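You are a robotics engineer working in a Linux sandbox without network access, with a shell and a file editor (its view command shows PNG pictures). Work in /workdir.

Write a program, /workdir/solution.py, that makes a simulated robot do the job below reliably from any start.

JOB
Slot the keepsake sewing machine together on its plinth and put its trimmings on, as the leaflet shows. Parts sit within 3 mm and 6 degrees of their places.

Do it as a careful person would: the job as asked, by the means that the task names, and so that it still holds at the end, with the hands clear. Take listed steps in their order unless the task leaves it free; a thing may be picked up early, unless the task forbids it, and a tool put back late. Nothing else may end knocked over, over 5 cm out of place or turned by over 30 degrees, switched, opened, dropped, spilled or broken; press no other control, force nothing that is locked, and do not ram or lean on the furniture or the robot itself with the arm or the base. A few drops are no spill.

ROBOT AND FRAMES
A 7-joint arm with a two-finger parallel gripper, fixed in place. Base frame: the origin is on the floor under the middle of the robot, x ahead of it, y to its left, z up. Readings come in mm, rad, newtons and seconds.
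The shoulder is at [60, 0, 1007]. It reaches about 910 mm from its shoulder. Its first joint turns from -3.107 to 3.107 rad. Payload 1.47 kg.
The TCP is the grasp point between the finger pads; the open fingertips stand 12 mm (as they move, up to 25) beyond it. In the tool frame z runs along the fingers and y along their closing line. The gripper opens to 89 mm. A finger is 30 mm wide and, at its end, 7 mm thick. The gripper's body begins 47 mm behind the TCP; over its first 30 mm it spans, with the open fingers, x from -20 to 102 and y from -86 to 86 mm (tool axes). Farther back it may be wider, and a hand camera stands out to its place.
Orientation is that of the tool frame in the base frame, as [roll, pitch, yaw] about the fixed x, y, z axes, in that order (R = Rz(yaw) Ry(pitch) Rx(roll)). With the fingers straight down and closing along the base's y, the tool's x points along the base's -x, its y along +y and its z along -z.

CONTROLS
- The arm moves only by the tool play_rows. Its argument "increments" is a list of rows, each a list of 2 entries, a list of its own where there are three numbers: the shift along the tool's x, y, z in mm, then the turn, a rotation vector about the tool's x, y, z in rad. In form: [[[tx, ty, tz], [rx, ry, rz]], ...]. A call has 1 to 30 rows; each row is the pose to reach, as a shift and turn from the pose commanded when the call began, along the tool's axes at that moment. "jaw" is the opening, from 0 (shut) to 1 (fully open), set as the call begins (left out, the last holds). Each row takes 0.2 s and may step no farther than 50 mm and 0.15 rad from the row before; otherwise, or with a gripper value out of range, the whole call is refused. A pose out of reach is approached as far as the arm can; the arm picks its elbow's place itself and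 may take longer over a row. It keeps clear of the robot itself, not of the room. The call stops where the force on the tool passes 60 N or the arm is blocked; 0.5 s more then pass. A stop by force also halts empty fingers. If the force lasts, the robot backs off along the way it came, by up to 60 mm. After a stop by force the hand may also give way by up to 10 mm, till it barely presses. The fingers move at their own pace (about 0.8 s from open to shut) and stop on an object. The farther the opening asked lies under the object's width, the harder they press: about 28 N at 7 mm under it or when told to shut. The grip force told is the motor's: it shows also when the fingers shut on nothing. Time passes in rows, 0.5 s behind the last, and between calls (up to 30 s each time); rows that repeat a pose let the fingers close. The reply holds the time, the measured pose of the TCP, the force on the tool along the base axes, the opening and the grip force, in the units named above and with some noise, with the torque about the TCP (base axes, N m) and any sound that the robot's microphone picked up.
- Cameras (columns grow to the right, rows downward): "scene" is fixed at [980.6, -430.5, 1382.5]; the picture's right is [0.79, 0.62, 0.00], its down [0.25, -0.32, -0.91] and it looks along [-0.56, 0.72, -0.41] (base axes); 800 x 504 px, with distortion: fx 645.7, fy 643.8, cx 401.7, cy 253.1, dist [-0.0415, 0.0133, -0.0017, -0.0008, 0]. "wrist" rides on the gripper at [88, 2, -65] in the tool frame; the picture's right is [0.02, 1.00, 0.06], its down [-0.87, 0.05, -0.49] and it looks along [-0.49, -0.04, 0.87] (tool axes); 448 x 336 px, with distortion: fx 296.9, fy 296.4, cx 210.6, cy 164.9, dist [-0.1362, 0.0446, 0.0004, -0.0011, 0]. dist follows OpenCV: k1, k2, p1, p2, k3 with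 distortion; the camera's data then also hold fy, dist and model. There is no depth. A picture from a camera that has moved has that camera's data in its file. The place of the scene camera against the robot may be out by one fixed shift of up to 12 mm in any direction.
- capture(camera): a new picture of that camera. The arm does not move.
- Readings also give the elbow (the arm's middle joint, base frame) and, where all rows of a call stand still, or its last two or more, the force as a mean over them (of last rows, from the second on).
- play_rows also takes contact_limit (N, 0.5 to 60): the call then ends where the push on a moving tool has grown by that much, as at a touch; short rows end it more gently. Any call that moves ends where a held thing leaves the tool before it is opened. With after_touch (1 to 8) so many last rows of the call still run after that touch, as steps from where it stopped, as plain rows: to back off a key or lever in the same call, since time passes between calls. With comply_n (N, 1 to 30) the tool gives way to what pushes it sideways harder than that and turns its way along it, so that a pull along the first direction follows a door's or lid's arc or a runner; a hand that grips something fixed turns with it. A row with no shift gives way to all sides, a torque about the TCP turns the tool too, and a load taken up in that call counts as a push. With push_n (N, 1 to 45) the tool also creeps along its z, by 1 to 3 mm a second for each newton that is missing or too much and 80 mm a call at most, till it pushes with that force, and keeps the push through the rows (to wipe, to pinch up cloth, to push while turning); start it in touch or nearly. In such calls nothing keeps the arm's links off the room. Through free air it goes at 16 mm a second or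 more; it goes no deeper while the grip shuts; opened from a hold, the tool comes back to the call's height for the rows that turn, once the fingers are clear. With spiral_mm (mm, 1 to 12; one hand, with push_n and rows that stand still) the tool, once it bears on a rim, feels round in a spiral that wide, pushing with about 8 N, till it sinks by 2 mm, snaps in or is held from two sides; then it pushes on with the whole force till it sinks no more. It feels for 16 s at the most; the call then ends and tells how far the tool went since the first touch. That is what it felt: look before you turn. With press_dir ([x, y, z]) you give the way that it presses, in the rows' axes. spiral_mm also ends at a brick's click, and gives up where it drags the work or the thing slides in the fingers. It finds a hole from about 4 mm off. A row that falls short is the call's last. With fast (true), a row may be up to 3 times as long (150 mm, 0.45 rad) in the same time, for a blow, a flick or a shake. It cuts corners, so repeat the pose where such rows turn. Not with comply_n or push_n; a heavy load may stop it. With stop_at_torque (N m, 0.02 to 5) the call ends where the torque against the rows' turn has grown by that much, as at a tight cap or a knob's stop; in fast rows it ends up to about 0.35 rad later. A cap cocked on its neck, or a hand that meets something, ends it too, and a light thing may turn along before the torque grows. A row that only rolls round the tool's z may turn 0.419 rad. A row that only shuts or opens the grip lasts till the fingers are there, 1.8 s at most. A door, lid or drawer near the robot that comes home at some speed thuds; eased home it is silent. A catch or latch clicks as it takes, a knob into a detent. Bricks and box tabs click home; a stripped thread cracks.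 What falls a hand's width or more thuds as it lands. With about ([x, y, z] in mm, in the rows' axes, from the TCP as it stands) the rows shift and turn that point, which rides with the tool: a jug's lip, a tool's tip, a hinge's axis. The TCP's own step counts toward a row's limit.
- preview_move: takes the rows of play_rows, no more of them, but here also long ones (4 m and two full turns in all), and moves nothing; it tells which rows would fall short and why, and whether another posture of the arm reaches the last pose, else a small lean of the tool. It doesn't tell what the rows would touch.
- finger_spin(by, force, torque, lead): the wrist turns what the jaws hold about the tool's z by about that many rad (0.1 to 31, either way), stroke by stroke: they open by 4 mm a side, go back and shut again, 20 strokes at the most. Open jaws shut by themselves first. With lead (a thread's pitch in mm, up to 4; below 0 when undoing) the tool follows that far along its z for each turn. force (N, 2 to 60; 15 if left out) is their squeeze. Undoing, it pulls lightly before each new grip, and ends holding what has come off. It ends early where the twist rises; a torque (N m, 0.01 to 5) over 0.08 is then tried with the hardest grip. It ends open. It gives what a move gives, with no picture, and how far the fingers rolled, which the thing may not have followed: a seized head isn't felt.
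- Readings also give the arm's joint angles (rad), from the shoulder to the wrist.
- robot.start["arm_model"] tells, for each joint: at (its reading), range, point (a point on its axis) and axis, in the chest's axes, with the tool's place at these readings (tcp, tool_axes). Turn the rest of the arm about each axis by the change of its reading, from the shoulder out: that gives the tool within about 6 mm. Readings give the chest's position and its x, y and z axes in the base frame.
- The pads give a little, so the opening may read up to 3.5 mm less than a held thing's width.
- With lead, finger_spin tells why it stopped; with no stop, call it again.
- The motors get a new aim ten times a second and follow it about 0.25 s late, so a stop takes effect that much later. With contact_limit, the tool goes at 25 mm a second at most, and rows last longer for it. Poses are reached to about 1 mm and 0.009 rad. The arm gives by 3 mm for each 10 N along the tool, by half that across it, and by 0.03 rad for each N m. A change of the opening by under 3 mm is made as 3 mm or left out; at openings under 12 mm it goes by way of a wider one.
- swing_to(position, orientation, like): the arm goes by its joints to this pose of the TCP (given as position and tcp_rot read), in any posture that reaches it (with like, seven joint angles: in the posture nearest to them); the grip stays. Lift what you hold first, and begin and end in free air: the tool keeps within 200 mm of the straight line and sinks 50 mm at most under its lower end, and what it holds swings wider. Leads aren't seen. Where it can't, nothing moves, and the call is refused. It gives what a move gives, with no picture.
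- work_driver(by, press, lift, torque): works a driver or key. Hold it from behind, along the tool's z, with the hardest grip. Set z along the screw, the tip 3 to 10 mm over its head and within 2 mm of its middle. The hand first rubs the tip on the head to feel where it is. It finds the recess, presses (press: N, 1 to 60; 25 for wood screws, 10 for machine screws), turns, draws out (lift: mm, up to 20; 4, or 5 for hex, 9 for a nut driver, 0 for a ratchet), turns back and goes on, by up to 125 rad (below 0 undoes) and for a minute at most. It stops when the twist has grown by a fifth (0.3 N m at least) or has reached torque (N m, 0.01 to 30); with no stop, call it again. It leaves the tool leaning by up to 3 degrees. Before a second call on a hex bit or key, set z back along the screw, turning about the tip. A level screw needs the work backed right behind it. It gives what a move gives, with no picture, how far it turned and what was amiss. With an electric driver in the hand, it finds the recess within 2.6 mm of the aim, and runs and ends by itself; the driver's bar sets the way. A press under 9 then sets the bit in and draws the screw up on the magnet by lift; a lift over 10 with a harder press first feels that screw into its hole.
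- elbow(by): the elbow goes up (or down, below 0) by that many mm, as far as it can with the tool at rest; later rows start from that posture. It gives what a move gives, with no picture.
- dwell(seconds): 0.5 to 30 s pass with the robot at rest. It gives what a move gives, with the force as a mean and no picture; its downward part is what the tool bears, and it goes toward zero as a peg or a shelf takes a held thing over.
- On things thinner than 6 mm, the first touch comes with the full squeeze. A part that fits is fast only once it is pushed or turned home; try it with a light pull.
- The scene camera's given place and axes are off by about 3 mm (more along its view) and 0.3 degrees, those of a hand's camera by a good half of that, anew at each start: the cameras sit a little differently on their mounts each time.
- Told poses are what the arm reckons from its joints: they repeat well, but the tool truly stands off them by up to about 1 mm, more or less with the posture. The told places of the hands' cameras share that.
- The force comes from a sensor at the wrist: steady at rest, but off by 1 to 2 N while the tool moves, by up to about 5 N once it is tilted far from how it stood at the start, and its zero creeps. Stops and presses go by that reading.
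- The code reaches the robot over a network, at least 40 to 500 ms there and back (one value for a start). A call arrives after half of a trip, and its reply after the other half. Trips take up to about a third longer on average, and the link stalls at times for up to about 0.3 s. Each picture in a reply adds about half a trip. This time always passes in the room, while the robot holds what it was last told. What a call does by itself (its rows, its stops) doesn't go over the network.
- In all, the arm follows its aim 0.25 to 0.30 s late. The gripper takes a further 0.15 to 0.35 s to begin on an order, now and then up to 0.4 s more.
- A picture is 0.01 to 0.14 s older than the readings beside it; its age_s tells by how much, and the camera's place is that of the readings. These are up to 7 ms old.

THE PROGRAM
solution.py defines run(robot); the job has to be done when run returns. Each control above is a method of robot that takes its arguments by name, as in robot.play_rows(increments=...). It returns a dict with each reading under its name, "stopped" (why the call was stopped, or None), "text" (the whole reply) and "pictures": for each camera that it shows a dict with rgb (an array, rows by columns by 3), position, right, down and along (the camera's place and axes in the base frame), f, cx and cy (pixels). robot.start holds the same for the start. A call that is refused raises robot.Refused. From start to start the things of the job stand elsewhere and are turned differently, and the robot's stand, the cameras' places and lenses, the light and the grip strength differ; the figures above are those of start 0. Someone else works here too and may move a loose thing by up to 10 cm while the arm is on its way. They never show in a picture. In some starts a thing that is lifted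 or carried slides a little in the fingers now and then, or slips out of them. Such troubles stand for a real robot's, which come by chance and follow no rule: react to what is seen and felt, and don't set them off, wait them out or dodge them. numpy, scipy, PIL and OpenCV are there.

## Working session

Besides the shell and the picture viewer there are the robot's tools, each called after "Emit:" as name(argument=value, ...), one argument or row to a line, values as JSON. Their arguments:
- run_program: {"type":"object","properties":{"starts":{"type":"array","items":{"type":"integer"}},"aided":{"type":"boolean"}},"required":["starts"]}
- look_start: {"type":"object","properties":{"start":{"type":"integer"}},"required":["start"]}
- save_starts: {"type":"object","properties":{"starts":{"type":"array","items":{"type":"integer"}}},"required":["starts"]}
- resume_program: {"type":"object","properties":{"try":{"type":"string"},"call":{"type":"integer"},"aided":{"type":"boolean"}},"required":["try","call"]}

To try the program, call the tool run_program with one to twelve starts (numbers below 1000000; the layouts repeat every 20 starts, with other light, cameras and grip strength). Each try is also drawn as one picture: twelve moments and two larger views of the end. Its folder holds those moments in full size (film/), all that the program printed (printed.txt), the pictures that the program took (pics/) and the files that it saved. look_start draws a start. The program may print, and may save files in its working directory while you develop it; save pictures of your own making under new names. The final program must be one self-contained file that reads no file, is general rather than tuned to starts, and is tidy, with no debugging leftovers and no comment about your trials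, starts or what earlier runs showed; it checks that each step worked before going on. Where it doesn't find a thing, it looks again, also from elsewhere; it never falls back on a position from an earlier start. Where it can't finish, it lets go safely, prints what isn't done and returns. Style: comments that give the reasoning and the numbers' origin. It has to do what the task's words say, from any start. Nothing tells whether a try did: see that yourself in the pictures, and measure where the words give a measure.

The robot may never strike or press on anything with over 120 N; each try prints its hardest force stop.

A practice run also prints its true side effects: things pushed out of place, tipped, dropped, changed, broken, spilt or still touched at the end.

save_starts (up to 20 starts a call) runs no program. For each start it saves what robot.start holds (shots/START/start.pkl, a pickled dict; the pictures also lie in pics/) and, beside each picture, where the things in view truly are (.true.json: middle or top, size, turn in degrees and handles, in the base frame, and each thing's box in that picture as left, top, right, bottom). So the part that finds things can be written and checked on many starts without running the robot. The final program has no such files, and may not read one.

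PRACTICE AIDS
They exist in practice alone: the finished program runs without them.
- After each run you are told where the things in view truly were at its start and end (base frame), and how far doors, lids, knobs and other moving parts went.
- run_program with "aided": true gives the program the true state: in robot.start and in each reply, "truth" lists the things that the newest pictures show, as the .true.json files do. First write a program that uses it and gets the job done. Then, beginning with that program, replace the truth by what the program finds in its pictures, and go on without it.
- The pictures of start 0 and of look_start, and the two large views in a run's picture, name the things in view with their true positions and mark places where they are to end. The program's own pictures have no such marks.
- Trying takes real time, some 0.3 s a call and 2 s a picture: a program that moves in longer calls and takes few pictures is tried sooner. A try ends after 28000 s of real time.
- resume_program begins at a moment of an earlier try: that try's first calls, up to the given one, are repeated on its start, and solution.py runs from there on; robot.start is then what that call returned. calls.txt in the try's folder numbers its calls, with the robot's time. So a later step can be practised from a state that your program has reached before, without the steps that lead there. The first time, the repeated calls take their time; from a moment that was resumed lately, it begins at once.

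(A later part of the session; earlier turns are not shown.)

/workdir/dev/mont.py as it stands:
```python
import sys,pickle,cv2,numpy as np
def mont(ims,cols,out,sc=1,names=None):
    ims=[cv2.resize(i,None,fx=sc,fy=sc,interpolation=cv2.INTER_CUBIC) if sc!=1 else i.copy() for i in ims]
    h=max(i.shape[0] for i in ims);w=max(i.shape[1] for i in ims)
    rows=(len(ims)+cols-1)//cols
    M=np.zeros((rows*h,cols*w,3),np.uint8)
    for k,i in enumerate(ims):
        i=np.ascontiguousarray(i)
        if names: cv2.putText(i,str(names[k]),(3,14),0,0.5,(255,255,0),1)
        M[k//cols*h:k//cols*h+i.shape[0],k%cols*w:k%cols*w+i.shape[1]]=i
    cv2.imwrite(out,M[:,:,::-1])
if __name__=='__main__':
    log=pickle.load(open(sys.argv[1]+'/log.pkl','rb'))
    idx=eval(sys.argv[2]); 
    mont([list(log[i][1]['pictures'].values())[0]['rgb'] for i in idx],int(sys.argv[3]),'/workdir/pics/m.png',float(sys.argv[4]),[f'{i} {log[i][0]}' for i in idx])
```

```bash
cd /workdir && cat src/30_arm.py src/27_search.py
```

```text
# ------------------------------------------------------------ the arm and hand

WIDEST = 89.0
POST = (-105, 165)        # the post on the robot's own platform; the arm touches it with its middle line 105 mm away

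# The hand as traced in the cameras' pictures: its body in the tool frame, a finger from the middle of its pad's tip.
PALM = [Slab(outline((-20, -47), (-38, -150), (-38, -300), (38, -300), (38, -150), (30, -47)), 100, ON_EDGE),
        Slab(rectangle(-57, -30, -120, -80), 32, ON_EDGE)]
FINGER = [Slab(outline((-15, -38), (15, -38), (15, 0, 3), (-15, 0, 3)), 7, upright(y=3.7) @ ON_EDGE, "black"),
          Slab(rectangle(-10, 10, -38, -9), 6, upright(y=10) @ ON_EDGE)]


class Setback(Exception):
    """A step did not work out; the text says how."""


class OutOfReach(Setback):
    """The arm did not get where it was sent."""


def fingertip(gap):
    """How far the tips stand beyond the TCP: they swing on 55 mm links, from 12 (open) to 25."""
    return 12 + np.sqrt(55 ** 2 - (gap / 2 - 9) ** 2) - 42


@lru_cache(maxsize=None)
def fingers(gap):
    half, tip = gap / 2, fingertip(gap)
    knuckle = np.array([52 + 0.78 * half, -41 - 0.55 * half])
    links = outline((half + 1, tip - 38), (min(half + 1, 15), -47), (45, -85), knuckle - (0, 9), knuckle, (half + 17, tip - 38))
    one = [solid.moved(upright(0, half, tip)) for solid in FINGER] + [Slab(links, 30, ACROSS)]
    return one + [solid.moved(HALF_TURN) for solid in one]


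class Arm:
    """The robot's moves, its reach and the shape of its hand."""

    def __init__(self, robot):
        self.robot, self.state = robot, robot.start
        model, chest = robot.start["arm_model"], np.array(robot.start["chest position"])
        self.points, self.axes, self.zeros = chest + model["point"], np.array(model["axis"]), model["at"]
        self.ranges = np.array(model["range"])
        self.tool = pose(chest + model["tcp"], Rotation.from_matrix(np.array(model["tool_axes"]).T).as_rotvec())
        self.shoulder, elbow, wrist = self.points[[1, 3, 5]]
        self.span, self.wrist = norm(elbow - self.shoulder) + norm(wrist - elbow), apply(inv(self.tool), wrist)
        self.home = self.pose
        self.mount = inv(self.pose) @ camera_pose(robot.start["pictures"]["wrist"])
        camera = apply(self.mount, (0, 0, -15))[::2]
        self.bracket = [Slab(rectangle(-15, 15, -15, 15), 30, self.mount @ upright(z=-15)),
                        Slab(outline((35, -116), (35, -128), camera - (0, 6), camera + (0, 6)), 14, ON_EDGE)]

    @property
    def pose(self):
        return pose(self.state["position"], Rotation.from_euler("xyz", self.state["tcp_rot"]).as_rotvec())

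    @property
    def gap(self):
        return self.state["finger_gap"]

    @lru_cache(maxsize=None)
    def hand(self, gap):
        """The hand in the tool frame, at an opening in whole mm."""
        return Body("hand", PALM + self.bracket + fingers(gap), np.eye(4))

    @lru_cache(maxsize=None)
    def skin(self, gap):
        return np.vstack([apply(solid.place, solid.skin(7 if solid in PALM else 4)) for solid in self.hand(gap).solids])

    def slack(self, target):
        """How much farther the arm could stretch at this pose."""
        shoulder = apply(inv(target), self.shoulder)
        return self.span - np.hypot(norm(shoulder[:2]) - norm(self.wrist[:2]), shoulder[2] - self.wrist[2])

    def within_reach(self, target, rise):
        """The pose, drawn towards the robot till it can be reached, also `rise` higher."""
        inward = pose(-apply(upright(yaw=self.bearing(target[:3, 3])), (2, 0, 0)))
        for _ in range(150):
            if min(self.slack(target), self.slack(raised(target, rise))) > 8:
                break
            target = inward @ target
        return target

    def chain(self, angles):
        """Each joint's line (point, axis) at these angles, and the tool's pose."""
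        moved, lines = np.eye(4), []
        for point, axis, change in zip(self.points, self.axes, angles - self.zeros):
            lines.append((apply(moved, point), moved[:3, :3] @ axis))
            moved = moved @ about(point, axis * change)
        return np.array(lines), moved @ self.tool

    def post_room(self, angles):
        """How far the upper arm and the forearm keep from the post."""
        joints = self.chain(angles)[0][[1, 3, 5], 0, :2]
        return norm(np.linspace(joints[:2], joints[1:], 12) - POST, axis=2).min() - 105

    def nearer(self, angles, target, elbow_free):
        """One damped Newton step of the joints towards a pose; also tells the error before it, 300 mm to the rad."""
        lines, reached = self.chain(angles)
        error = np.r_[target[:3, 3] - reached[:3, 3], 300 * turn_of(target @ inv(reached))]
        jacobian = np.array([np.r_[np.cross(axis, reached[:3, 3] - point), 300 * axis] for point, axis in lines]).T
        jacobian[:, 2] *= elbow_free
        step = np.linalg.solve(jacobian.T @ jacobian + 100 * np.eye(7), jacobian.T @ error)
        return angles + step * 0.4 / max(0.4, np.abs(step).max()), norm(error)

    def joints_for(self, target):
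        """Joint angles that reach the pose with the elbow on top, or None."""
        bearing = self.bearing(target[:3, 3])
        angles = np.array([bearing, 0.3, 0, 1.8, 0, 1.0, wrap(bearing - yaw_of(target))])
        for _ in range(30 if self.slack(target) > 4 else 0):
            angles, error = self.nearer(angles, target, False)
            if error < 1:
                return np.r_[angles[:6], wrap(angles[6])]
        return None

    def follow(self, angles, course):
        """The joints' angles along a course; the robot too moves them as little as it can."""
        return np.array(list(itertools.accumulate(course, lambda now, place: self.nearer(now, place, True)[0], initial=angles)))

    def overrun(self, course):
        """How far a joint would come into the last 0.05 rad of its range, or the arm into the last 18 mm before the post (as 0.6)."""
        now = np.array(self.state["joint angles"])
        low, high = np.minimum(self.ranges[:, 0] + 0.05, now - 0.02), np.maximum(self.ranges[:, 1] - 0.05, now + 0.02)
        angles = self.follow(now, course)
        intrusion = min(18, self.post_room(now) - 2) - min(map(self.post_room, angles[::-3]))
        return max(np.abs(angles - angles.clip(low, high)).max(), intrusion / 30)

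    def strain(self, target):
        """0 for an easy pose; grows near the last joint's stops, the robot's column or post, a stretched arm, and a twisted or straight wrist."""
        angles = self.joints_for(target)
        if angles is None:
            return np.inf
        nearest = self.radius(apply(target, [self.mount[:3, 3], self.wrist * UP])).min()
        excess = [abs(angles[6]) - 2.8, 280 - nearest, 28 - self.post_room(angles), 15 - self.slack(target),
                  abs(angles[4]) - 1.6, min(0.5, 0.3 - angles[5])]
        return float(np.maximum(excess, 0) @ (4, 0.04, 0.3, 0.3, 3, 2))

    def bearing(self, point):
        return np.arctan2(point[1] - self.shoulder[1], point[0] - self.shoulder[0])

    def radius(self, points):
        return norm((points - self.shoulder)[..., :2], axis=-1)

    @staticmethod
    def course(start, target, step, turn=None, turn_step=0.12):
        """Evenly spaced poses that end at the target."""
        if turn is None:
            turn = wrap(yaw_of(target) - yaw_of(start))
        rest = turn_of(inv(upright(yaw=turn) @ start) @ target)
        shift = target[:3, 3] - start[:3, 3]
        count = int(max(norm(shift) / step, (abs(turn) + norm(rest)) / turn_step)) + 1
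        poses = []
        for share in np.arange(1, count + 1) / count:
            poses.append(upright(yaw=turn * share) @ start @ pose(turn=rest * share))
            poses[-1][:3, 3] = start[:3, 3] + shift * share
        return poses

    def play(self, poses, **options):
        """Go through the poses; returns why the robot stopped, or None.

        Rows are reckoned from the measured pose, so each move takes out the lag that the last one left.
        """
        for first in range(0, len(poses), 24):       # 24 rows turn by less than half a turn
            steps = [inv(self.pose) @ place for place in poses[first:first + 24]]
            try:
                self.state = self.robot.play_rows(increments=[[step[:3, 3].tolist(), turn_of(step).tolist()] for step in steps], **options)
            except self.robot.Refused as refusal:       # the last call fell short of where this one begins
                raise OutOfReach("the arm fell short") from refusal
            if self.state["stopped"]:
                return self.state["stopped"]
        return None

    def go(self, stations, step):
        """Move through free air by way of the stations, `step` mm a row."""
        fine = [place for start, end in zip([self.pose, *stations], stations) for place in self.course(start, end, step / 8, None, 0.02)]
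        rows = [self.pose]
        for place, following in zip(fine, fine[1:]):
            ahead = inv(rows[-1]) @ following
            if norm(ahead[:3, 3]) > step or norm(turn_of(ahead)) > 0.125:
                rows.append(place)
        if stopped := self.play(rows[1:] + fine[-1:]):
            raise (OutOfReach if "robot's body" in stopped else Setback)(stopped)
        if norm(self.pose[:3, 3] - stations[-1][:3, 3]) > 6:
            raise OutOfReach("the arm fell short")

    def feel(self, target, way, force):
        """Come slowly at the target along a line till the push has grown by `force`; returns how far short the hand ends."""
        start = pose(way * (way @ (self.pose - target)[:3, 3])) @ target
        stopped = self.play(self.course(start, target, 2.5), contact_limit=force)
        if stopped and "force" not in stopped:
            raise Setback(stopped)
        short = (self.pose - target)[:3, 3]
        if not stopped and norm(short) > 6:
            raise OutOfReach("the arm fell short")
        if not stopped and norm(short) > 1.2:       # the arm is left sprung; later rows would carry that on
            self.play([pose(short) @ self.pose])
        return norm(short)

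    def settle(self):
        """The arm creeps on by a millimetre after a move, which a picture's age would turn into an error."""
        self.state = self.robot.dwell(seconds=0.5)

    @property
    def flipped(self):
        """Coming through its straight line, the wrist may have turned over; so it reaches little."""
        *_, twist, bend, _ = self.state["joint angles"]
        return abs(twist) > 1.8 and bend < 0

    def swing(self, target, then):
        """Go by the joints, into the posture from which the pose `then` is reached with the elbow on top."""
        if (angles := self.joints_for(then)) is not None:
            like = self.follow(angles, self.course(then, target, 10))[-1]
            with suppress(self.robot.Refused):
                self.state = self.robot.swing_to(position=target[:3, 3].tolist(), like=like.tolist(),
                                                 orientation=Rotation.from_matrix(target[:3, :3]).as_euler("xyz").tolist())

    def lift_elbow(self, in_free_air):
        """The arm lets its elbow wander sideways as the hand turns, till the first or the last joint runs out."""
        _, upper_arm, swing, *_, roll = self.state["joint angles"]
        if abs(swing) > (0.15 if abs(roll) > 2.85 else 0.6) and upper_arm > 0.15:
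            self.state = self.robot.elbow(by=200)
        # With the upper arm upright the elbow can go no higher.
        if abs(self.state["joint angles"][2]) > 1 and in_free_air and not self.flipped:
            self.swing(self.pose, self.pose)

    def set_gap(self, gap):
        self.play([self.pose], jaw=float(np.clip(gap / WIDEST, 0, 1)))

# ------------------------------------------------------------- finding things

CELL = 3.0            # grid of the overhead maps


def grid(centre, reach):
    steps = np.arange(-reach, reach, CELL)
    return np.stack(np.meshgrid(steps, steps, 0.0), axis=-1)[:, :, 0] + centre


def overhead(views, colour, points):
    """For each view: the colour's likeness at the points, and which of them are in the picture."""
    pixels = [view.project(points) for view in views]
    framed = np.array([view.frames(at) for view, at in zip(views, pixels)])
    return framed * [sample(view.likeness(colour), at) for view, at in zip(views, pixels)], framed


def blobs(body, views, others, centre, reach, heights, count):
    """The places that look most like a patch of the body's colour and size from all the views."""
    points = np.array([grid((*centre[:2], height), reach) for height in heights])
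    width = 0.3 * body.radius / CELL
    response = []
    for layer in points:
        likeness, framed = overhead(views, body.colour, layer)
        mean = likeness.sum(axis=0) / (framed.sum(axis=0) + 0.5)
        response.append(cv2.GaussianBlur(mean, (0, 0), width) - cv2.GaussianBlur(mean, (0, 0), 2.5 * width))
    response = np.array(response)
    peaks = (response == ndimage.maximum_filter(response, (5, 9, 9))) & (response > 0.1 * response.max())
    spots = points[peaks][np.argsort(-response[peaks])]
    return spots[np.any([view.sees(spots, others) for view in views], axis=0)][:count]


def attitudes(body, tilts, step):
    """Each of the tilts at headings that move the body's rim by `step` mm from one to the next."""
    headings = np.linspace(0, 2 * np.pi, int(2 * np.pi * body.radius / step), endpoint=False)
    return [upright(yaw=yaw) @ tilt for tilt in tilts for yaw in headings[:1 if body.round and abs(tilt[2, 2]) > 0.999 else None]]


def best_shift(body, views, shifts, step):
    """The body at that one of the shifts where its outline agrees best with the colours, and how well."""
    total, count = np.zeros(len(shifts)), 0
    for view in views:
        middle, size = view.project(body.middle), view.pixel_size(body.middle)
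        if view.frames(middle):
            points, along, colours = view.edges([body], 1.5 * step / size)
            at = view.project(points)[:, None] + view.project(body.middle + shifts) - middle
            aside = view.leftward(points, along)[:, None] * max(1.5, 0.6 * step / size)
            total, count = total + view.agreement(at + aside, at - aside, colours).sum(axis=0), count + len(points)
    return total.max() / (count + 20), body.at(pose(shifts[total.argmax()]) @ body.pose)


def possible(body, others):
    """Things do not stand inside one another; a plate in the stand is a quarter within its outline."""
    return body.overlap(others) < 0.4


def best_fit(guesses, views, others, leeway, **options):
    """Refine each guess; returns the one that is borne out best, and its support."""
    for guess in guesses:
        refine([guess], views, others, leeway, **options)
    fits = [(guess, support([guess], views, others) * possible(guess, others)) for guess in guesses]
    return max(fits, key=lambda fit: fit[1], default=(None, 0))


def search(body, views, others, spots, tilts, leeway, level=None, reach=None, growth=0.0):
    """Try the body in all attitudes within reach of the spots, resting on the level if one is given.

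    A coarse pass picks the promising poses, a fine pass tries their neighbours, and the best are refined.
    """
    def best_of(guesses, step, count, keep):
        across = np.arange(-count, count + 1)
        shifts = step * np.array(list(itertools.product(across, across, across[abs(across) < 2] if level is None else [0])))
        if level is not None:
            guesses = [guess.at(raised(guess.pose, level - guess.lowest)) for guess in guesses]
        rated = sorted((best_shift(guess, views, shifts, step) for guess in guesses), key=lambda guess: -guess[0])
        return list(itertools.islice((guess for _, guess in rated if possible(guess, others)), keep))

    fine = np.clip(0.08 * body.radius, 2, 5)
    turned = [body.at(attitude) for attitude in attitudes(body, tilts, 3 * fine)]
    rough = best_of([twin.at(pose(spot - twin.middle) @ twin.pose) for twin in turned for spot in spots],
                    2 * fine, round((reach or 0.55 * body.radius) / (2 * fine)), 30 + len(tilts) // 2)
    nudges = 1.2 * fine / body.radius * np.array([(0, 0, 0), UP, -UP] + [*np.eye(3)[:2], *-np.eye(3)[:2]] * (level is None))
    near = [guess.at(about(guess.middle, nudge) @ guess.pose) for guess in rough for nudge in nudges]
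    return best_fit(best_of(near, fine, 2, 10 + len(tilts) // 8), views, others, leeway, growth=growth)


def find_leaflet(views, level, near, bearing):
    """The leaflet, as the longest straight border of the table behind the plinth."""
    points = grid((*near[:2], level), 480)
    table = overhead(views, "table", points)[0].max(axis=0).astype(np.float32)
    middle = len(table) // 2
    lines = []
    for yaw in bearing - np.pi / 2 + np.arange(-0.7, 0.7, 0.01):
        turned = cv2.warpAffine(table, cv2.getRotationMatrix2D((middle, middle), np.degrees(yaw), 1), table.shape) > 0.5
        behind = ndimage.maximum_filter1d(turned, 21, axis=0, origin=-10)
        border = (turned[:-2] & ~behind[2:])[middle:middle + 100, middle - 80:middle + 80]
        lines.append((border.sum(axis=1).max(), yaw, middle + 1 + border.sum(axis=1).argmax(), turned))
    length, yaw, row, turned = max(lines, key=lambda line: line[0])
    if length * CELL < 120:
        return None
    # It ends where the table shows again just behind its foot.
    stretches = ndimage.label(~turned[row + 3])[0]
    left, right = (np.flatnonzero(stretches == np.bincount(stretches, turned[row - 2])[1:].argmax() + 1)[[0, -1]] - middle) * CELL
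    place = upright(*near[:2], level, yaw) @ upright((left + right) / 2, (row - middle) * CELL)
    # Its shadows blur those ends, so the sheet's own edges have the last word.
    guesses = [Body("leaflet", LEAFLET, place @ upright(shift), scale) for shift in np.arange(-36, 37, 12) for scale in (0.94, 1, 1.06)]
    return best_fit(guesses, views, [], FLAT, growth=0.04, reach=10)[0]



def paper_tint(leaflet, views):
    """The tint of the brighter half of what is pale on the leaflet's face."""
    face = leaflet.point(apply(SHEET.place, SHEET.skin(8)))
    pale = [[*PAPER, 0]]
    for view in views:
        seen = sample(np.dstack([view.tint, view.brightness]), view.project(face)[None])[0, view.sees(face, [])]
        pale += seen[norm(seen[:, :2], axis=1) < 0.3].tolist()
    pale.sort(key=lambda pixel: pixel[2])
    return tuple(np.median(pale[len(pale) // 2:], axis=0)[:2])
```

```bash
cd /workdir && cat src/20_kit.py dev/harness.py dev/drop.py dev/odd.sh
```

```text
# -------------------------------------------------------------------- the kit
# Outlines measured in rectified close-up pictures, for a plinth of 170 x 100.  The whole kit
# shares one scale, which is measured on the plinth.  A part's origin lies where it bears on its seat.

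PLATE = 4.0           # thickness of all the flat parts
BOARD = 16.0          # thickness of the plinth and of the parts stand
SLOT = 2.2            # half the width of a slot or notch


def notch(x, mouth, end):
    """Corners of a notch with its 2 x 4 lead-in, in anticlockwise order of the plate's outline."""
    way = np.sign(end - mouth)
    half = [(SLOT + 2, mouth), (SLOT, mouth + 4 * way), (SLOT, end)]
    return [(x - way * dx, z) for dx, z in half] + [(x + way * dx, z) for dx, z in half[::-1]]


def tab(x0, x1):
    return [(x0, 0), (x0, -9.5), (x0 + 1.5, -11), (x1 - 1.5, -11), (x1, -9.5), (x1, 0)]


def slot(x, y, length):
    return rectangle(x - length / 2 - 0.2, x + length / 2 + 0.2, y - SLOT, y + SLOT)


def peg(radius, foot, shoulder, tip_radius, top, x, y):
    return Turned([(radius, foot, "walnut"), (radius, shoulder, "walnut"), (tip_radius, top, "walnut"), (0, top)], x, y)


def spool(thread):
    return [Turned([(0, 0, "dark"), (2.7, 0, "beech"), (9.1, 0, "beech"), (8.5, 2, thread),
                    (9.1, 22, "beech"), (2.7, 22, "dark"), (0, 22)])]


PLINTH = [
    Slab(rectangle(-85, 85, -50, 50), BOARD, upright(z=-BOARD / 2), "wood",
         holes=[slot(x, y, length) for x, length in ((-40, 20), (35, 34)) for y in (2, 26)] + [slot(0, -34, 28)]),
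    peg(6.5, 0, 6, 2.7, 12, 60, -28), peg(2.5, 0, 7, 1, 9, -60, -28)]
SIDE = [Slab(
    outline((-62, 0), *tab(-50, -30), *tab(18, 52), (62, 0), (62, 12, 3), (56, 12, 3), (56, 56, 5), (76, 56, 4),
            (76, 76, 4), *notch(67, 76, 66), (56, 76, 3), (56, 82, 3), (34, 82), (34, 86), (32, 88), (12, 88), (10, 86),
            (10, 82), (-29.5, 82), (-32.5, 84), *notch(-46, 84, 72), (-60, 84, 3), (-60, 38, 3), (-48, 38), (-48, 21),
            (-54, 21), (-54, 17), (-44, 17), (-44, 38), (-32, 38, 3), (-32, 56, 4), (22, 56, 5), (22, 12, 5), (-62, 12, 3)),
    PLATE, ON_EDGE, "teal", "cream")]
HEAD_PLATE = [Slab(
    outline((-23, -14), *notch(-12, -14, 0), *notch(12, -14, 0), (23, -14), (23, 28, 12), (-23, 28, 12)),
    PLATE, ON_EDGE, "pink", "cream")]
WHEEL = [Slab(
    outline(*notch(-12, -18, 0)[1:], *notch(12, -18, 0)[:-1], *arc(0, 4, 26, -0.93, np.pi + 0.93)),
    PLATE, ON_EDGE, "black", "cream",
    marks=[(arc(0, 4, 23), "gold", "black"), (arc(0, 4, 20.5), "black", "gold")])]
SIGN = [Slab(
    outline((-27, 0, 8), *tab(-14, 14), (27, 0, 8), (27, 30, 8), (-27, 30, 8)), PLATE, ON_EDGE, "red", "cream")]
DECK = [
    Slab(rectangle(-27, 27, -23, 23), PLATE, upright(z=PLATE / 2), "cream", holes=[slot(0, -12, 24), slot(0, 12, 24)]),
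    peg(2, 4, 19.5, 0.7, 22, -15, 0), peg(2, 4, 19.5, 0.7, 22, 15, 0)]
THIMBLE = [Turned([(0, 0, "dark"), (7.2, 0, "silver"), (9.2, 0, "silver"), (8.4, 3, "silver"), (7.6, 18, "silver"),
                   (6.6, 20.2, None), (6.1, 21, "silver"), (0, 21)])]
PINCUSHION = [Turned([(0, 0, "dark"), (3.3, 0, "beech"), (14.5, 0, "beech"), (14.5, 12, "plush"), (15.8, 15, "plush"),
                      (14.9, 19.5, "plush"), (12.1, 23.4, "plush"), (7.8, 26.2, "plush"), (0, 27.5)])]
STAND = [Slab(rectangle(-80, 80, -100, 100), BOARD, upright(z=-BOARD / 2), "grey")]
REST = [Slab(rectangle(-40, 40, -8.3, 8.3), 13, upright(), "grey")]
# The leaflet's sheet leans back by 20 degrees on a prop, which all but touches the wall.
SHEET = Slab(rectangle(-210, 210, 0, 300), 2, pose((0, 0.7, 4.8), (np.radians(70), 0, 0)), "paper")
LEAFLET = [SHEET, Slab(outline((2, 0), (146, 0), (146, 283), (105, 283)), 416, ACROSS)]

# Turns that leave a part looking the same.
ONE_WAY = [np.eye(4)]
TWO_WAYS = [np.eye(4), HALF_TURN]
ANY_WAY = [upright(yaw=k * np.pi / 24) for k in range(48)]
EITHER_END = ANY_WAY + [turn @ pose((0, 0, 22), (0, np.pi, 0)) for turn in ANY_WAY]

# Where a part can be pinched: the point (x, z) between the pads, the way they close (across its
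# faces, along its x axis or along its height) and its width there.  The first pinch is the best.
FACES, ENDS, TALL = np.eye(4), upright(yaw=np.pi / 2), ON_EDGE
Kind = namedtuple("Kind", "solids colour twins pinches slots", defaults=[()])      # slots: its places in the stand
SPOOL_PINCHES = [(0, 13, ENDS, 18), (0, 11, TALL, 22), (0, 18, ENDS, 18)]
KINDS = {
    "side": Kind(SIDE, "teal", ONE_WAY,
                 [(14, 69, FACES, PLATE), (-10, 73, FACES, PLATE), (39, 34, ENDS, 34), (42, 69, FACES, PLATE), (-8, 69, TALL, 26),
                  (-46, 46, ENDS, 28), (0, 6, FACES, PLATE), (-6, 41, TALL, 82), (48, 30, FACES, PLATE), (-50, 58, FACES, PLATE)],
                 [(0, 78, 0), (0, 28, 0)]),
    "head plate": Kind(HEAD_PLATE, "pink", TWO_WAYS,
                       [(0, 22, FACES, PLATE), (0, 8, ENDS, 46), (0, 7, TALL, 42), (0, -6, FACES, PLATE), (17, 8, FACES, PLATE)],
                       [(-44, -25, 2), (42, -25, 2)]),
    "hand wheel": Kind(WHEEL, "gold", TWO_WAYS,
                       [(0, 26, FACES, PLATE), (0, 4, ENDS, 52), (0, 6, TALL, 48), (0, -10, FACES, PLATE), (20, 6, FACES, PLATE)],
                       [(-44, -25, 6), (42, -25, 6)]),
    "heart sign": Kind(SIGN, "red", TWO_WAYS,
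                       [(0, 16, ENDS, 54), (0, 22, FACES, PLATE), (0, 9.5, TALL, 41), (0, -3, FACES, PLATE), (21, 15, FACES, PLATE)],
                       [(0, -78, 0)]),
    "spool deck": Kind(DECK, "cream", TWO_WAYS,
                       [(0, 14, ENDS, 34), (0, 2, ENDS, 54), (0, 2, FACES, 46), (15, 14, FACES, 4), (23, 2, TALL, PLATE)]),
    "yellow spool": Kind(spool("yellow"), "yellow", EITHER_END, SPOOL_PINCHES),
    "purple spool": Kind(spool("purple"), "purple", EITHER_END, SPOOL_PINCHES),
    "thimble": Kind(THIMBLE, "silver", ANY_WAY, [(0, 12, ENDS, 17.5), (0, 10.5, TALL, 21), (0, 17, ENDS, 16), (0, 3, ENDS, 18)]),
    "pincushion": Kind(PINCUSHION, "plush", ANY_WAY, [(0, 13, ENDS, 31.5), (0, 13.7, TALL, 27.5), (0, 5, ENDS, 29)]),
}

# The leaflet's steps 2 to 7 (step 1 is the plinth itself): the part, its seat on the plinth as
# (x, y, z, yaw), and how far above its seat it first meets its slot, notch or pin.
STEPS = [
    ("side", (0, 26, 0, 0), 11),
    ("side", (0, 2, 0, 0), 11),
    ("head plate", (-46, 14, 72, np.pi / 2), 26),
    ("hand wheel", (67, 14, 66, np.pi / 2), 28),
    ("spool deck", (22, 14, 82, 0), 6),
    ("yellow spool", (7, 14, 86, 0), 18),
    ("purple spool", (37, 14, 86, 0), 18),
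    ("thimble", (60, -28, 0, 0), 12),
    ("pincushion", (-60, -28, 0, 0), 9),
    ("heart sign", (0, -34, 0, 0), 11),
]


class Part(Body):
    def __init__(self, name, seat, entry):
        self.kind, self.seat, self.entry = KINDS[name], seat, entry
        super().__init__(name, self.kind.solids, colour=self.kind.colour)


# ===== development harness (not part of the final program) =====
import pickle, time, traceback, types
_f=open('dbg.txt','w'); _log=[]; _truth={}; _t0=time.time(); _run=run; _job=[]; _events=[]
np.set_printoptions(precision=2,suppress=True,linewidth=200)
def dbg(*a): print(*a,file=_f,flush=True)
_KEY={'side':'machine side','yellow spool':'yellow mini','purple spool':'purple mini','rest':'grey rest','leaflet':'keepsake'}
class _Robot:
    def __init__(s,r): s.r=r; s.start=r.start; s.Refused=r.Refused; s.last=r.start; _log.append(('start',r.start))
    def __getattr__(s,n):
        def call(**k):
            rep=getattr(s.r,n)(**k)
            if n=='capture': _log.append(('p%d'%len(_log),{**s.last,**rep})); _moved(rep)
            else:
                s.last=rep
                odd=[l for l in rep['text'].split('\n') if l.startswith(('heard','out of reach'))]
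                if n=='swing_to' or odd or rep['stopped'] and 'as was asked' not in rep['stopped']: dbg('     !',n,odd,rep['stopped'],'z=%.0f'%rep['position'][2])
            return rep
        return call
def _moved(rep):
    for t in rep.get('truth',[]):
        n=t['name']
        if 'side' in n or _cur and _KEY.get(_cur[0],_cur[0]) in n: _truth[n]=t['centre']; continue
        if n in _truth and norm(np.subtract(_truth[n],t['centre']))>2.5: dbg('     TRUTH moved',n,np.subtract(t['centre'],_truth[n]),'tilt',t['tilt']); _truth[n]=t['centre']
        _truth.setdefault(n,t['centre'])
_cur=[]
def _err(b,back=1):
    ts=[t for _,r in _log[-back:] for t in r.get('truth',[]) if _KEY.get(b.name,b.name) in t['name']]
    if b.pose is None: return 'NONE'
    if not ts: return '@%s t%.0f'%(b.middle.round(),np.degrees(tilt_of(b.pose)))
    t=min(ts[::-1],key=lambda t:norm(t['centre']-b.middle)); return 'err%s t%.0f/%d'%((b.middle-t['centre']).round(1),np.degrees(tilt_of(b.pose)),t['tilt'])
def _snap(tag,**k):
    b=_job[0].bench
    _events.append(dict(tag=tag,n=len(_log),level=b.level,scale=b.plinth.scale,fix={n:c.fix for n,c in b.cameras.items()},held=_job[0].held,state={k:v for k,v in b.arm.state.items() if k!='pictures'},
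        poses=[t.pose for t in [b.plinth,b.stand,b.rest]+b.parts],leaflets=[(l.pose,l.scale) for l in b.leaflets],paper=b.cameras['wrist'].paper,rest=b.rest.scale,bare=b.bare and (b.bare[0][0,0],np.packbits(b.bare[1])) if tag in ('transfer','hunt') else None,built=[b.parts.index(p) for p in b.machine[1:]],**k))
def _wrap(cls,name,after=None):
    old=getattr(cls,name)
    def new(s,*a,**k):
        b=_job[0].bench; t=time.time()
        _snap(name,args=[b.parts.index(x) if isinstance(x,Part) and x in b.parts else [v.n for v in x] if isinstance(x,list) and x and isinstance(x[0],View) else tuple(x) if isinstance(x,Grip) else x if isinstance(x,np.ndarray) else None for x in a])
        e=len(_events)-1; r=old(s,*a,**k)
        if after: dbg('  [e%d p%d] %s'%(e,len(_log)-1,name),*after(s,r,*a),*(['(%.0fs)'%(time.time()-t)] if time.time()-t>8 else []))
        return r
    setattr(cls,name,new)
_view=Bench.view
def _v(s,*a): v=_view(s,*a); v.n=len(_log)-1; return v
Bench.view=_v
_sup=[]; _support=support; _best=best_fit; _fits=[]
def support(*a): r=_support(*a); _sup.append(round(float(r),2)); return r
def best_fit(*a,**k): r=_best(*a,**k); _fits.append((r[0],round(float(r[1]),2))); return r
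def _rel(a,b): d=b@inv(a); return np.r_[(b-a)[:3,3],np.degrees(turn_of(d))].round(1)
_wrap(Bench,'survey',lambda s,r:['level %.1f scale %.3f'%(s.level,s.plinth.scale),[f[1] for f in _fits if f[1]>.2],_err(s.leaflets[0],99)]+['\n      %s %s'%(b.name,_err(b,99)) for b in [s.plinth,s.stand,s.rest]+s.parts])
_wrap(Bench,'track',lambda s,r,t,v:[t.name,r,_fits[-1][1],_err(t,len(v))])
_wrap(Bench,'track_machine',lambda s,r,v:[r,_sup[-1],_rel(_events[-1]['poses'][0],s.plinth.pose)[[0,1,2,5]],_err(s.plinth,len(v))])
_wrap(Bench,'find_machine',lambda s,r,v:[_fits[-1][1],_err(s.plinth,len(v))])
_wrap(Bench,'hunt',lambda s,r,p,near,v:[p.name,_err(p,3)])
_wrap(Bench,'identify',lambda s,r,p,v,c:[p.name,c.round(),'%.2f'%r[1],[f[1] for f in _fits[-4:]],r[0] and _err(r[0],3)])
_wrap(Bench,'take_stock',lambda s,r:['lost:']+[t.name for t in [s.stand,s.rest]+s.parts if t.pose is None])
_wrap(Planner,'transfer',lambda s,r,t,*a:[s.part.name,'->',t.base.name]+([None] if r is None else ['cost %.1f w%.0f open%d lean %.2f room %.1f'%(r[0].cost,r[0].width,r[0].opening,np.pi-tilt_of(r[1]@r[0].pose),s.room(r[1]@r[0].pose,r[0].opening))]))
_wrap(Job,'pick',lambda s,r,p,g:['gap',s.arm.gap])
_wrap(Job,'check_hold',lambda s,r,p,v:['SLID' if _events[-1]['held'] is not s.held else '',[f[1] for f in _fits[-2:]],_rel(_events[-1]['held'],inv(s.arm.pose)@_fits[-1][0].pose)[[0,1,2,4]],_err(p,len(v))])
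_wrap(Job,'sits',lambda s,r,p,v:[r,_fits[-1][1],_rel(p.pose,_fits[-1][0].pose),_err(p,len(v))])
_feel=Arm.feel; _fl=[]
def _f2(s,t,way,force):
    r=_feel(s,t,way,force); _fl.append((round(float(r)-4,1),np.round(s.state['ft_force']).astype(int).tolist()))
    if force!=10 and r>1.2: dbg('     feel',force,'short %.1f'%r,s.state['ft_force'])
    return r
Arm.feel=_f2
_press=Job.press
def _p2(s,home,*a):
    _fl.clear(); r=_press(s,home,*a); dbg('     press %.1f'%r,*_fl); return r
Job.press=_p2
_fit=Job.fit
def _fit2(s,p): _cur[:]=[p.name]; dbg('==',p.name,'t=%.0f real=%.0f'%(s.arm.state['time_s'],time.time()-_t0),np.round(s.arm.state['joint angles'],1)); return _fit(s,p)
Job.fit=_fit2
def _sb(s,*a): Exception.__init__(s,*a); dbg('  SETBACK',*a)
Setback.__init__=_sb
_init=Job.__init__
def _i(s,r): _job.append(s); _init(s,r)
Job.__init__=_i
def run(robot):
    r=_Robot(robot)
    try:
        _run(r)
        b=_job[0].bench; dbg('END t=%.0f real=%.0f built %d'%(b.arm.state['time_s'],time.time()-_t0,len(b.machine)-1))
    except Exception: dbg('CRASH',traceback.format_exc()); raise
    finally: pickle.dump(_log,open('log.pkl','wb')); pickle.dump(_events,open('events.pkl','wb'))

# ===== drop test =====
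_rng=[]; _dropped=set(); _travel=Bench.travel; P_DROP=0.4
def _tr(s,target,load=None):
    if not _rng: _rng.append(np.random.default_rng(int(s.robot.start['pictures']['scene']['rgb'].sum())))
    if load is None or id(load) in _dropped: return _travel(s,target,load)
    _dropped.add(id(load))
    if _rng[0].random()>P_DROP: return _travel(s,target,load)
    go=s.arm.go; share=_rng[0].uniform(.1,1)
    s.arm.go=lambda way,step: go(way[:1+int(share*(len(way)-1))],step)
    try: _travel(s,target,load)
    finally: del s.arm.go
    s.arm.set_gap(max(12.5,s.arm.gap+5)); s.arm.state["text"]+=" left the tool"
    raise Setback('TEST DROP at %.2f z=%.0f gap %.1f'%(share,s.arm.pose[2,3],s.arm.gap))
Bench.travel=_tr
#!/bin/bash
# odd.sh RUN: the lines of dbg.txt that are not routine
grep -v "^      [a-z].* err\[\|track_machine True\|check_hold  \|pick gap\| track .* True\|! elbow\|sits True\|press -\?[01]\.[0-9] \|-> plinth cost [012]\." /workdir/runs/$1/dbg.txt | awk '/^==/{h=$0;next} {if(h)print h; h=""; print}' | cut -c1-${2:-170}
```

```bash
cd /workdir && cat src/25_sight.py; cat dev/lib.py dev/ed.py
```

```text
# ---------------------------------------------------------------------- sight

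# Tints as (log R/G, log B/G), less that of the leaflet's paper: this takes out shadows and colour cast.
# Colours that are not listed (dark, black, walnut) are told by being darker than their surroundings.
TINTS = {"paper": (0, 0), "grey": (-0.03, 0.05), "silver": (-0.015, 0.01), "cream": (0.05, -0.11), "wood": (0.18, -0.3),
         "beech": (0.16, -0.27), "gold": (0.2, -0.6), "yellow": (0.19, -1.25), "teal": (-0.58, 0.06),
         "red": (0.85, 0), "pink": (0.49, 0.15), "plush": (0.59, 0.24), "purple": (0.28, 0.55)}
PAPER = (0.135, -0.145)       # the paper's usual tint against the blue table, till it is measured
FLAT = (5, 5, 0.3, 0.003, 0.003, 0.1)        # leeway of a pose (shift, turn) for a thing that stands on a known level
UNSURE = (8, 8, 8, 0.003, 0.003, 0.1)       # the same on a level yet to be found
FREE = (8, 8, 8, 0.25, 0.25, 0.25)
FIXED = (0, 0, 0, 0, 0, 0)


def camera_pose(picture):
    axes = np.array([picture["right"], picture["down"], picture["along"]]).T
    return pose(picture["position"], Rotation.from_matrix(axes).as_rotvec())


def tint_of(picture):
    logs = np.log(cv2.GaussianBlur(picture["rgb"].astype(np.float32), (0, 0), 0.7) + 6)
    return logs[..., ::2] - logs[..., 1:2], logs.mean(axis=2)


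def compressed(tint):
    """Strong tints vary far more than pale ones; on this scale they vary by 0.2 (grey) to 0.5 (red)."""
    tint = np.asarray(tint, np.float32)
    return unit(tint) * np.arcsinh(norm(tint, axis=-1, keepdims=True) / 0.1)


def sample(image, pixels):
    pixels = pixels.astype(np.float32)
    return cv2.remap(image, pixels[..., 0], pixels[..., 1], cv2.INTER_LINEAR, borderMode=cv2.BORDER_REPLICATE)


class Camera:
    """What is learnt about a camera: the tints of table and paper in it, and the error of its told pose."""

    def __init__(self, picture, on_hand):
        self.fix, self.on_hand, self.paper = np.eye(4), on_hand, PAPER
        tint, brightness = tint_of(picture)
        tint = tint[brightness > np.log(70)]
        counts, *bins = np.histogram2d(*tint.T, bins=100, range=[(-0.5, 0.5)] * 2)
        counts = ndimage.gaussian_filter(counts, 1)
        peaks = np.argwhere((counts == ndimage.maximum_filter(counts, 5)) & (counts > 0.001 * len(tint)))
        bluest = max(bins[0][peaks] + 0.005, key=lambda peak: peak[1] - peak[0])
        self.table_tint = np.median(tint[norm(tint - bluest, axis=1) < 0.03], axis=0)


class View:
    """One picture, with the hand as it stood then."""

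    def __init__(self, camera, picture, hand):
        self.camera, self.told, self.hand = camera, camera_pose(picture), hand
        self.focal, self.centre = np.array([picture["f"], picture["fy"]]), np.array([picture["cx"], picture["cy"]])
        self.lens = picture["dist"]
        tint, self.brightness = tint_of(picture)
        self.tint = tint - camera.table_tint
        self.size = np.array(self.brightness.shape[::-1])
        # Edges are located in channels that are linear in RGB, where blur does not shift them.
        red, green, blue = cv2.split(cv2.GaussianBlur(picture["rgb"].astype(np.float32), (0, 0), 0.6))
        self.channels = cv2.merge([(red + green + blue) / 3, 1.5 * (red - green), 1.5 * (blue - green)])
        self.maps = {}

    @property
    def pose(self):
        return self.told @ self.camera.fix

    @property
    def eye(self):
        return self.pose[:3, 3]

    def pixel_size(self, point):
        return norm(point - self.eye) / self.focal[0]

    def project(self, points):
        local = apply(inv(self.pose), points)
        x, y = np.moveaxis(np.clip(local[..., :2] / np.maximum(local[..., 2:], 1), -1.4, 1.4), -1, 0)
        k1, k2, p1, p2, k3 = self.lens
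        r2 = x * x + y * y
        gain = 1 + r2 * (k1 + r2 * (k2 + r2 * k3))
        return self.centre + self.focal * np.stack([x * gain + 2 * p1 * x * y + p2 * (r2 + 2 * x * x),
                                                    y * gain + 2 * p2 * x * y + p1 * (r2 + 2 * y * y)], axis=-1)

    def frames(self, pixels):
        return np.all((pixels > 3) & (pixels < self.size - 4), axis=-1)

    def sees(self, points, things):
        seen = self.frames(self.project(points))
        for thing, margin in {self.hand: 1.0, **dict.fromkeys(things, -0.3)}.items():
            seen[seen] = ~thing.hides(points[seen], self.eye, margin)
        return seen

    def likeness(self, colour):
        """How well each pixel fits a colour, from 0 to 1."""
        key = colour, self.camera.paper
        if key not in self.maps:
            if colour in TINTS or colour == "table":
                tint = compressed(np.add(TINTS[colour], self.camera.paper) if colour in TINTS else (0, 0))
                miss = np.sum((compressed(self.tint) - tint) ** 2, axis=2) / max(0.75, 0.6 * norm(tint) - 0.4) ** 2
                self.maps[key] = 1 / (1 + miss) ** 2
            else:
                self.maps[key] = 1 - np.exp(self.brightness - cv2.dilate(self.brightness, np.ones((13, 13))))
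        return self.maps[key]

    def edges(self, bodies, spacing):
        """Points on the bodies' edges, about `spacing` pixels apart, with directions and colours."""
        runs = []
        for body in bodies:
            step = 2 ** (round(2 * np.log2(spacing * self.pixel_size(body.middle))) / 2)
            runs += [(apply(place, points), along @ place[:3, :3].T, np.tile([left, right or ""], (len(points), 1)))
                     for solid, place in body.placed()
                     for points, along, left, right in solid.edges(apply(inv(place), self.eye), step) if left]
        return [np.vstack(column) for column in zip(*runs)]

    def leftward(self, points, along):
        return unit(self.project(points + 0.1 * along) - self.project(points))[..., ::-1] * (1, -1)

    def agreement(self, left, right, colours):
        """How well the picture shows each edge's two colours at pixels (edges x tries x 2) on its two sides."""
        own, other = np.ones((2, 2, *left.shape[:2]), np.float32)
        for side, (here, there) in enumerate([(left, right), (right, left)]):
            for colour in set(colours[:, side]) - {""}:
                rows = colours[:, side] == colour
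                own[side, rows], other[side, rows] = (sample(self.likeness(colour), at[rows]) for at in (here, there))
        return np.clip((own - other).sum(axis=0) + 0.4 * own[0] * own[1], 0, 1)


class Matches:
    """The visible model edges in a view, each with the picture's edges that lie across it."""

    def __init__(self, view, bodies, others, reach):
        points, along, colours = view.edges(bodies, 3)
        seen = view.sees(points, [*bodies, *others])
        self.view, self.points = view, points[seen]
        self.pixels, self.normals = view.project(self.points), view.leftward(self.points, along[seen])
        self.offsets = self.weights = np.zeros((0, 1))
        if not seen.any():
            return
        steps = np.arange(-reach - 1.5, reach + 1.6, 0.5)
        normals = self.normals[:, None]
        lines = self.pixels[:, None] + steps[:, None] * normals
        strips = [sample(view.channels, lines + k * normals[..., ::-1] * (1, -1)) for k in (-1, 0, 1)]
        profile = np.mean(strips, axis=0)
        across = norm(profile[:, 4:] + profile[:, 3:-1] - profile[:, 1:-3] - profile[:, :-4], axis=2) / 3
        aslant = norm(strips[2] - strips[0], axis=2)[:, 3:-3] / 2
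        before, peak, after = across[:, :-2], across[:, 1:-1], across[:, 2:]
        self.offsets = steps[3:-3] + np.clip(0.25 * (after - before) / np.maximum(2 * peak - before - after, 1e-6), -0.25, 0.25)
        faint = 1.5 + 0.012 * profile[:, 3:-3, 0]         # slope of grain and of soft shadows, in grey levels a pixel
        strength = (peak >= before) * (peak > after) * peak ** 2 / (peak ** 2 + 3 * aslant ** 2 + faint ** 2)
        fitting = view.agreement(lines[:, 3:-3] + 1.8 * normals, lines[:, 3:-3] - 1.8 * normals, colours[seen])
        self.weights = strength * np.sqrt(fitting)

    def misses(self, points, blur):
        """For the points as they now lie: how far off the likeliest edge is, in pixels, and how sure that is."""
        gaps = self.offsets - np.sum((self.view.project(points) - self.pixels) * self.normals, axis=1)[:, None]
        weights = self.weights * np.exp(-0.5 * (gaps / blur) ** 2)
        best = np.arange(len(gaps)), weights.argmax(axis=1)
        return gaps[best], weights[best]


def refine(bodies, views, others, leeway, growth=0.0, cameras=None, reach=5, axes=np.eye(3)):
    """Move the bodies as one till their edges meet the pictures' edges (robust Gauss-Newton).

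    `leeway` (along `axes`), `growth` and the leeways in `cameras` are the expected errors of the
    bodies' pose, of their scale and of the cameras' poses.  `reach` is the first search width in pixels.
    """
    cameras = cameras or {}
    spread = np.concatenate([leeway, [growth], *cameras.values()])
    total = np.zeros(len(spread))
    for blur in (reach / 2, reach / 3, 1.2, 0.8):
        matches = [Matches(view, bodies, others, 2 * blur + 1) for view in views]
        in_model = [apply(inv(bodies[0].pose), m.points) / bodies[0].scale for m in matches]
        # The fingers tie the hand's camera to the hand, also along the tool, which turning the hand cannot.
        fingers = [Matches(view, [view.hand], [], 2 * blur + 1) for view in views if view.camera in cameras and view.camera.on_hand]
        for _ in range(4):
            pivot = bodies[0].middle
            normal, pull = np.eye(len(spread)), -total
            for match, model_points in itertools.zip_longest(matches + fingers, in_model):
                view, points = match.view, match.points if match in fingers else bodies[0].point(model_points)
                misses, weights = match.misses(points, blur)
                nudged = view.project(points + 0.01 * np.eye(3)[:, None]) - view.project(points)
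                slope = np.sum(nudged * match.normals, axis=2).T / 0.01
                columns = [slope @ axes, np.cross(points - pivot, slope) @ axes,
                           np.sum(slope * (points - bodies[0].pose[:3, 3]), axis=1, keepdims=True)]
                for camera in cameras:
                    frame = -view.pose[:3, :3] * (camera is view.camera)
                    columns += [slope @ frame, np.cross(points - view.eye, slope) @ frame]
                jacobian = np.hstack(columns) * spread
                jacobian[:, :7] *= match in matches
                weighted = jacobian.T * weights / blur ** 2
                normal, pull = normal + weighted @ jacobian, pull + weighted @ misses
            step = np.linalg.solve(normal, pull)
            total, step = total + step, step * spread
            motion = pose(axes @ step[:3]) @ about(pivot, axes @ step[3:6])
            for body in bodies:
                body.pose, body.scale = motion @ body.pose, body.scale * (1 + step[6])
            for camera, change in zip(cameras, step[7:].reshape(-1, 6)):
                camera.fix = camera.fix @ pose(change[:3], change[3:])


def support(bodies, views, others):
    """The share of the bodies' visible edges that the pictures bear out; 0 if hardly any are visible."""
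    matches = [Matches(view, bodies, others, 2) for view in views]
    weights = np.concatenate([match.misses(match.points, 0.9)[1] for match in matches])
    return weights.sum() / (len(weights) + 10)

"""exec the src files into one namespace for offline work"""
import pickle,glob,sys,time,json,os
sys.path.insert(0,'/workdir/dev')
from mont import mont
for _p in sorted(glob.glob('/workdir/src/*.py')): exec(compile(open(_p).read(),_p,'exec'))
np.set_printoptions(precision=2,suppress=True,linewidth=170)
RUNS=sorted(glob.glob('/workdir/runs/009_*'))+['/workdir/runs/008_start%d'%i for i in (20,24,29)]
def load(r): return pickle.load(open(r+'/log.pkl','rb'))
MODELS={'plinth':PLINTH,'machine side':SIDE,'head plate':HEAD_PLATE,'hand wheel':WHEEL,'heart sign':SIGN,'spool deck':DECK,'yellow mini':KINDS['yellow spool'].solids,'purple mini':KINDS['purple spool'].solids,'pincushion':PINCUSHION,'thimble':THIMBLE,'parts stand':STAND,'grey rest':REST}
def tb(t,name,solids,s,flip=0):
    b=Body(name,solids,None,s); b.pose=upright(*t['centre'],np.radians(t['yaw'])+flip)@pose(-(b.low+b.high)/2*s); b.tilt=t['tilt']; return b
def tscale(rep):
    g=lambda n:[t for t in rep['truth'] if n in t['name']]
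    return (g('plinth')[0]['size'][0]+g('plinth')[0]['size'][1]+g('machine side')[0]['size'][0]+g('machine side')[0]['size'][2])/(270+138+99)
def tbodies(rep,s): return [tb(t,k,m,s) for t in rep['truth'] for k,m in MODELS.items() if k in t['name']]
class FakeRobot:
    def __init__(s,start): s.start=start
def mkviews(log):
    arm=Arm(FakeRobot(log[0][1])); D=dict(log)
    cams={'wrist':Camera(D['over1']['pictures']['wrist'],True),'scene':Camera(log[0][1]['pictures']['scene'],False)}
    cache={}
    def V(n):
        if n not in cache:
            rep=D[n]; arm.state=rep; k=list(rep['pictures'])[0]
            v=View(cams[k],rep['pictures'][k],arm.hand(round(arm.gap)).at(arm.pose)); v.rgb=rep['pictures'][k]['rgb']; v.rep=rep; v.name=n; cache[n]=v
        return cache[n]
    return arm,cams,V
def draw(view,bodies,others=(),z=2,crop=None):
    im=cv2.resize(view.rgb,None,fx=z,fy=z,interpolation=cv2.INTER_CUBIC)
    m=Matches(view,bodies,others,2); g,w=m.misses(m.points,.9)
    for p,ww in zip(m.pixels,w):
        cv2.circle(im,tuple(np.rint(((p+.5)*z-.5)*16).astype(int).tolist()),16,(int(255*(1-ww)),int(255*ww),0) if ww<.5 else (0,255,0),-1,cv2.LINE_AA,4)
    if crop:
        c=(view.project(bodies[0].middle)*z); im=cv2.getRectSubPix(im,(crop,crop),tuple(np.rint(c).tolist()))
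    return im
def rel(a,b): d=inv(a)@b; return np.r_[d[:3,3],np.degrees(turn_of(d))]
KEY={'plinth':'wood','machine side':'teal','head plate':'pink','hand wheel':'gold','heart sign':'red','spool deck':'cream','yellow mini':'yellow','purple mini':'purple','pincushion':'plush','thimble':'silver','parts stand':'grey','grey rest':'grey'}
def restore(r,e):
    """job as it was before event e of a harness run; V(n) gives view n"""
    r='/workdir/runs/'+r; log=load(r); ev=pickle.load(open(r+'/events.pkl','rb'))[e]
    job=Job(FakeRobot(log[0][1])); b=job.bench; b.level=ev['level']; job.held=ev['held']
    for t,p in zip([b.plinth,b.stand,b.rest]+b.parts,ev['poses']): t.pose=p; t.scale=ev['scale']
    for n,f in ev['fix'].items(): b.cameras[n].fix=f
    b.leaflets=[Body('leaflet',LEAFLET,*l) for l in ev.get('leaflets',[])]; b.rest.scale=ev.get('rest',.93)
    for c in b.cameras.values(): c.paper=ev.get('paper',PAPER)
    if ev.get('bare'): g=grid((0,0,0),480); b.bare=g-g[0,0]+ev['bare'][0],np.unpackbits(ev['bare'][1]).reshape(320,320)>0
    if 'leaflet' in ev and (T:=[t for _,r in log for t in r.get('truth',[]) if 'leaflet' in t['name']]):
        T=T[0]; b.leaflets=[Body('leaflet',LEAFLET,upright(*T['centre'][:2],ev['level'],np.radians(T['yaw']))@upright(0,-T['size'][1]/2),T['size'][0]/420)]
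    b.machine+=[b.parts[i] for i in ev['built']]; b.arm.state=ev['state']
    def V(n):
        rep=log[n][1]; old=b.arm.state; b.arm.state=rep; k=list(rep['pictures'])[0]
        v=b.view(k,rep['pictures'][k]); v.rgb=rep['pictures'][k]['rgb']; v.rep=rep; b.arm.state=old; return v
    return job,b,V,ev,log
def show(ims,cols=3):
    h=max(i.shape[0] for i in ims); w=max(i.shape[1] for i in ims); ims=[cv2.copyMakeBorder(i,0,h-i.shape[0],0,w-i.shape[1],0) for i in ims]
    ims+=[ims[0]*0]*(-len(ims)%cols); cv2.imwrite('/workdir/pics/m.png',np.vstack([np.hstack(ims[k:k+cols]) for k in range(0,len(ims),cols)])[...,::-1])
def edit(p,*pairs):
    p='/workdir/'+p; s=open(p).read()
    for pr in pairs:
        if len(pr)==3: i=s.index(pr[0]); old=s[i:s.index(pr[1],i) if pr[1] else None]; new=pr[2]
        else: old,new=pr
        assert s.count(old)==1,(p,old[:60],s.count(old)); s=s.replace(old,new)
    open(p,'w').write(s)
```

```bash
cd /workdir && ls shots | head -30; ls shots/0 shots/0/pics; ls runs | tail -30; cat dev/mont.py; grep -h "identify" runs/01[5-7]_*/dbg.txt | sed 's/.*identify //' | awk '{print}' | cut -c1-140 | awk -F'] ' '{print $1"] "$2" | "$3" "$4}' | sort -t']' -k2 | awk '{print}' | head -0
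```

```text
0
1
10
11
12
13
14
15
16
17
18
19
2
3
4
5
6
7
8
9
shots/0:
pics
start.pkl

shots/0/pics:
000_scene.json
000_scene.png
000_scene.true.json
000_wrist.json
000_wrist.png
000_wrist.true.json
013_start4
013_start9
014_start46
014_start48
014_start49
014_start52
014_start56
014_start58
015_start48
015_start49
015_start60
015_start61
015_start70
015_start77
016_start42
016_start43
016_start44
016_start45
016_start47
016_start51
016_start53
016_start54
017_start40
017_start55
017_start57
017_start59
017_start62
017_start63
017_start64
017_start65
import sys,pickle,cv2,numpy as np
def mont(ims,cols,out,sc=1,names=None):
    ims=[cv2.resize(i,None,fx=sc,fy=sc,interpolation=cv2.INTER_CUBIC) if sc!=1 else i.copy() for i in ims]
    h=max(i.shape[0] for i in ims);w=max(i.shape[1] for i in ims)
    rows=(len(ims)+cols-1)//cols
    M=np.zeros((rows*h,cols*w,3),np.uint8)
    for k,i in enumerate(ims):
        i=np.ascontiguousarray(i)
        if names: cv2.putText(i,str(names[k]),(3,14),0,0.5,(255,255,0),1)
        M[k//cols*h:k//cols*h+i.shape[0],k%cols*w:k%cols*w+i.shape[1]]=i
    cv2.imwrite(out,M[:,:,::-1])
if __name__=='__main__':
    log=pickle.load(open(sys.argv[1]+'/log.pkl','rb'))
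    idx=eval(sys.argv[2]); 
    mont([list(log[i][1]['pictures'].values())[0]['rgb'] for i in idx],int(sys.argv[3]),'/workdir/pics/m.png',float(sys.argv[4]),[f'{i} {log[i][0]}' for i in idx])
```

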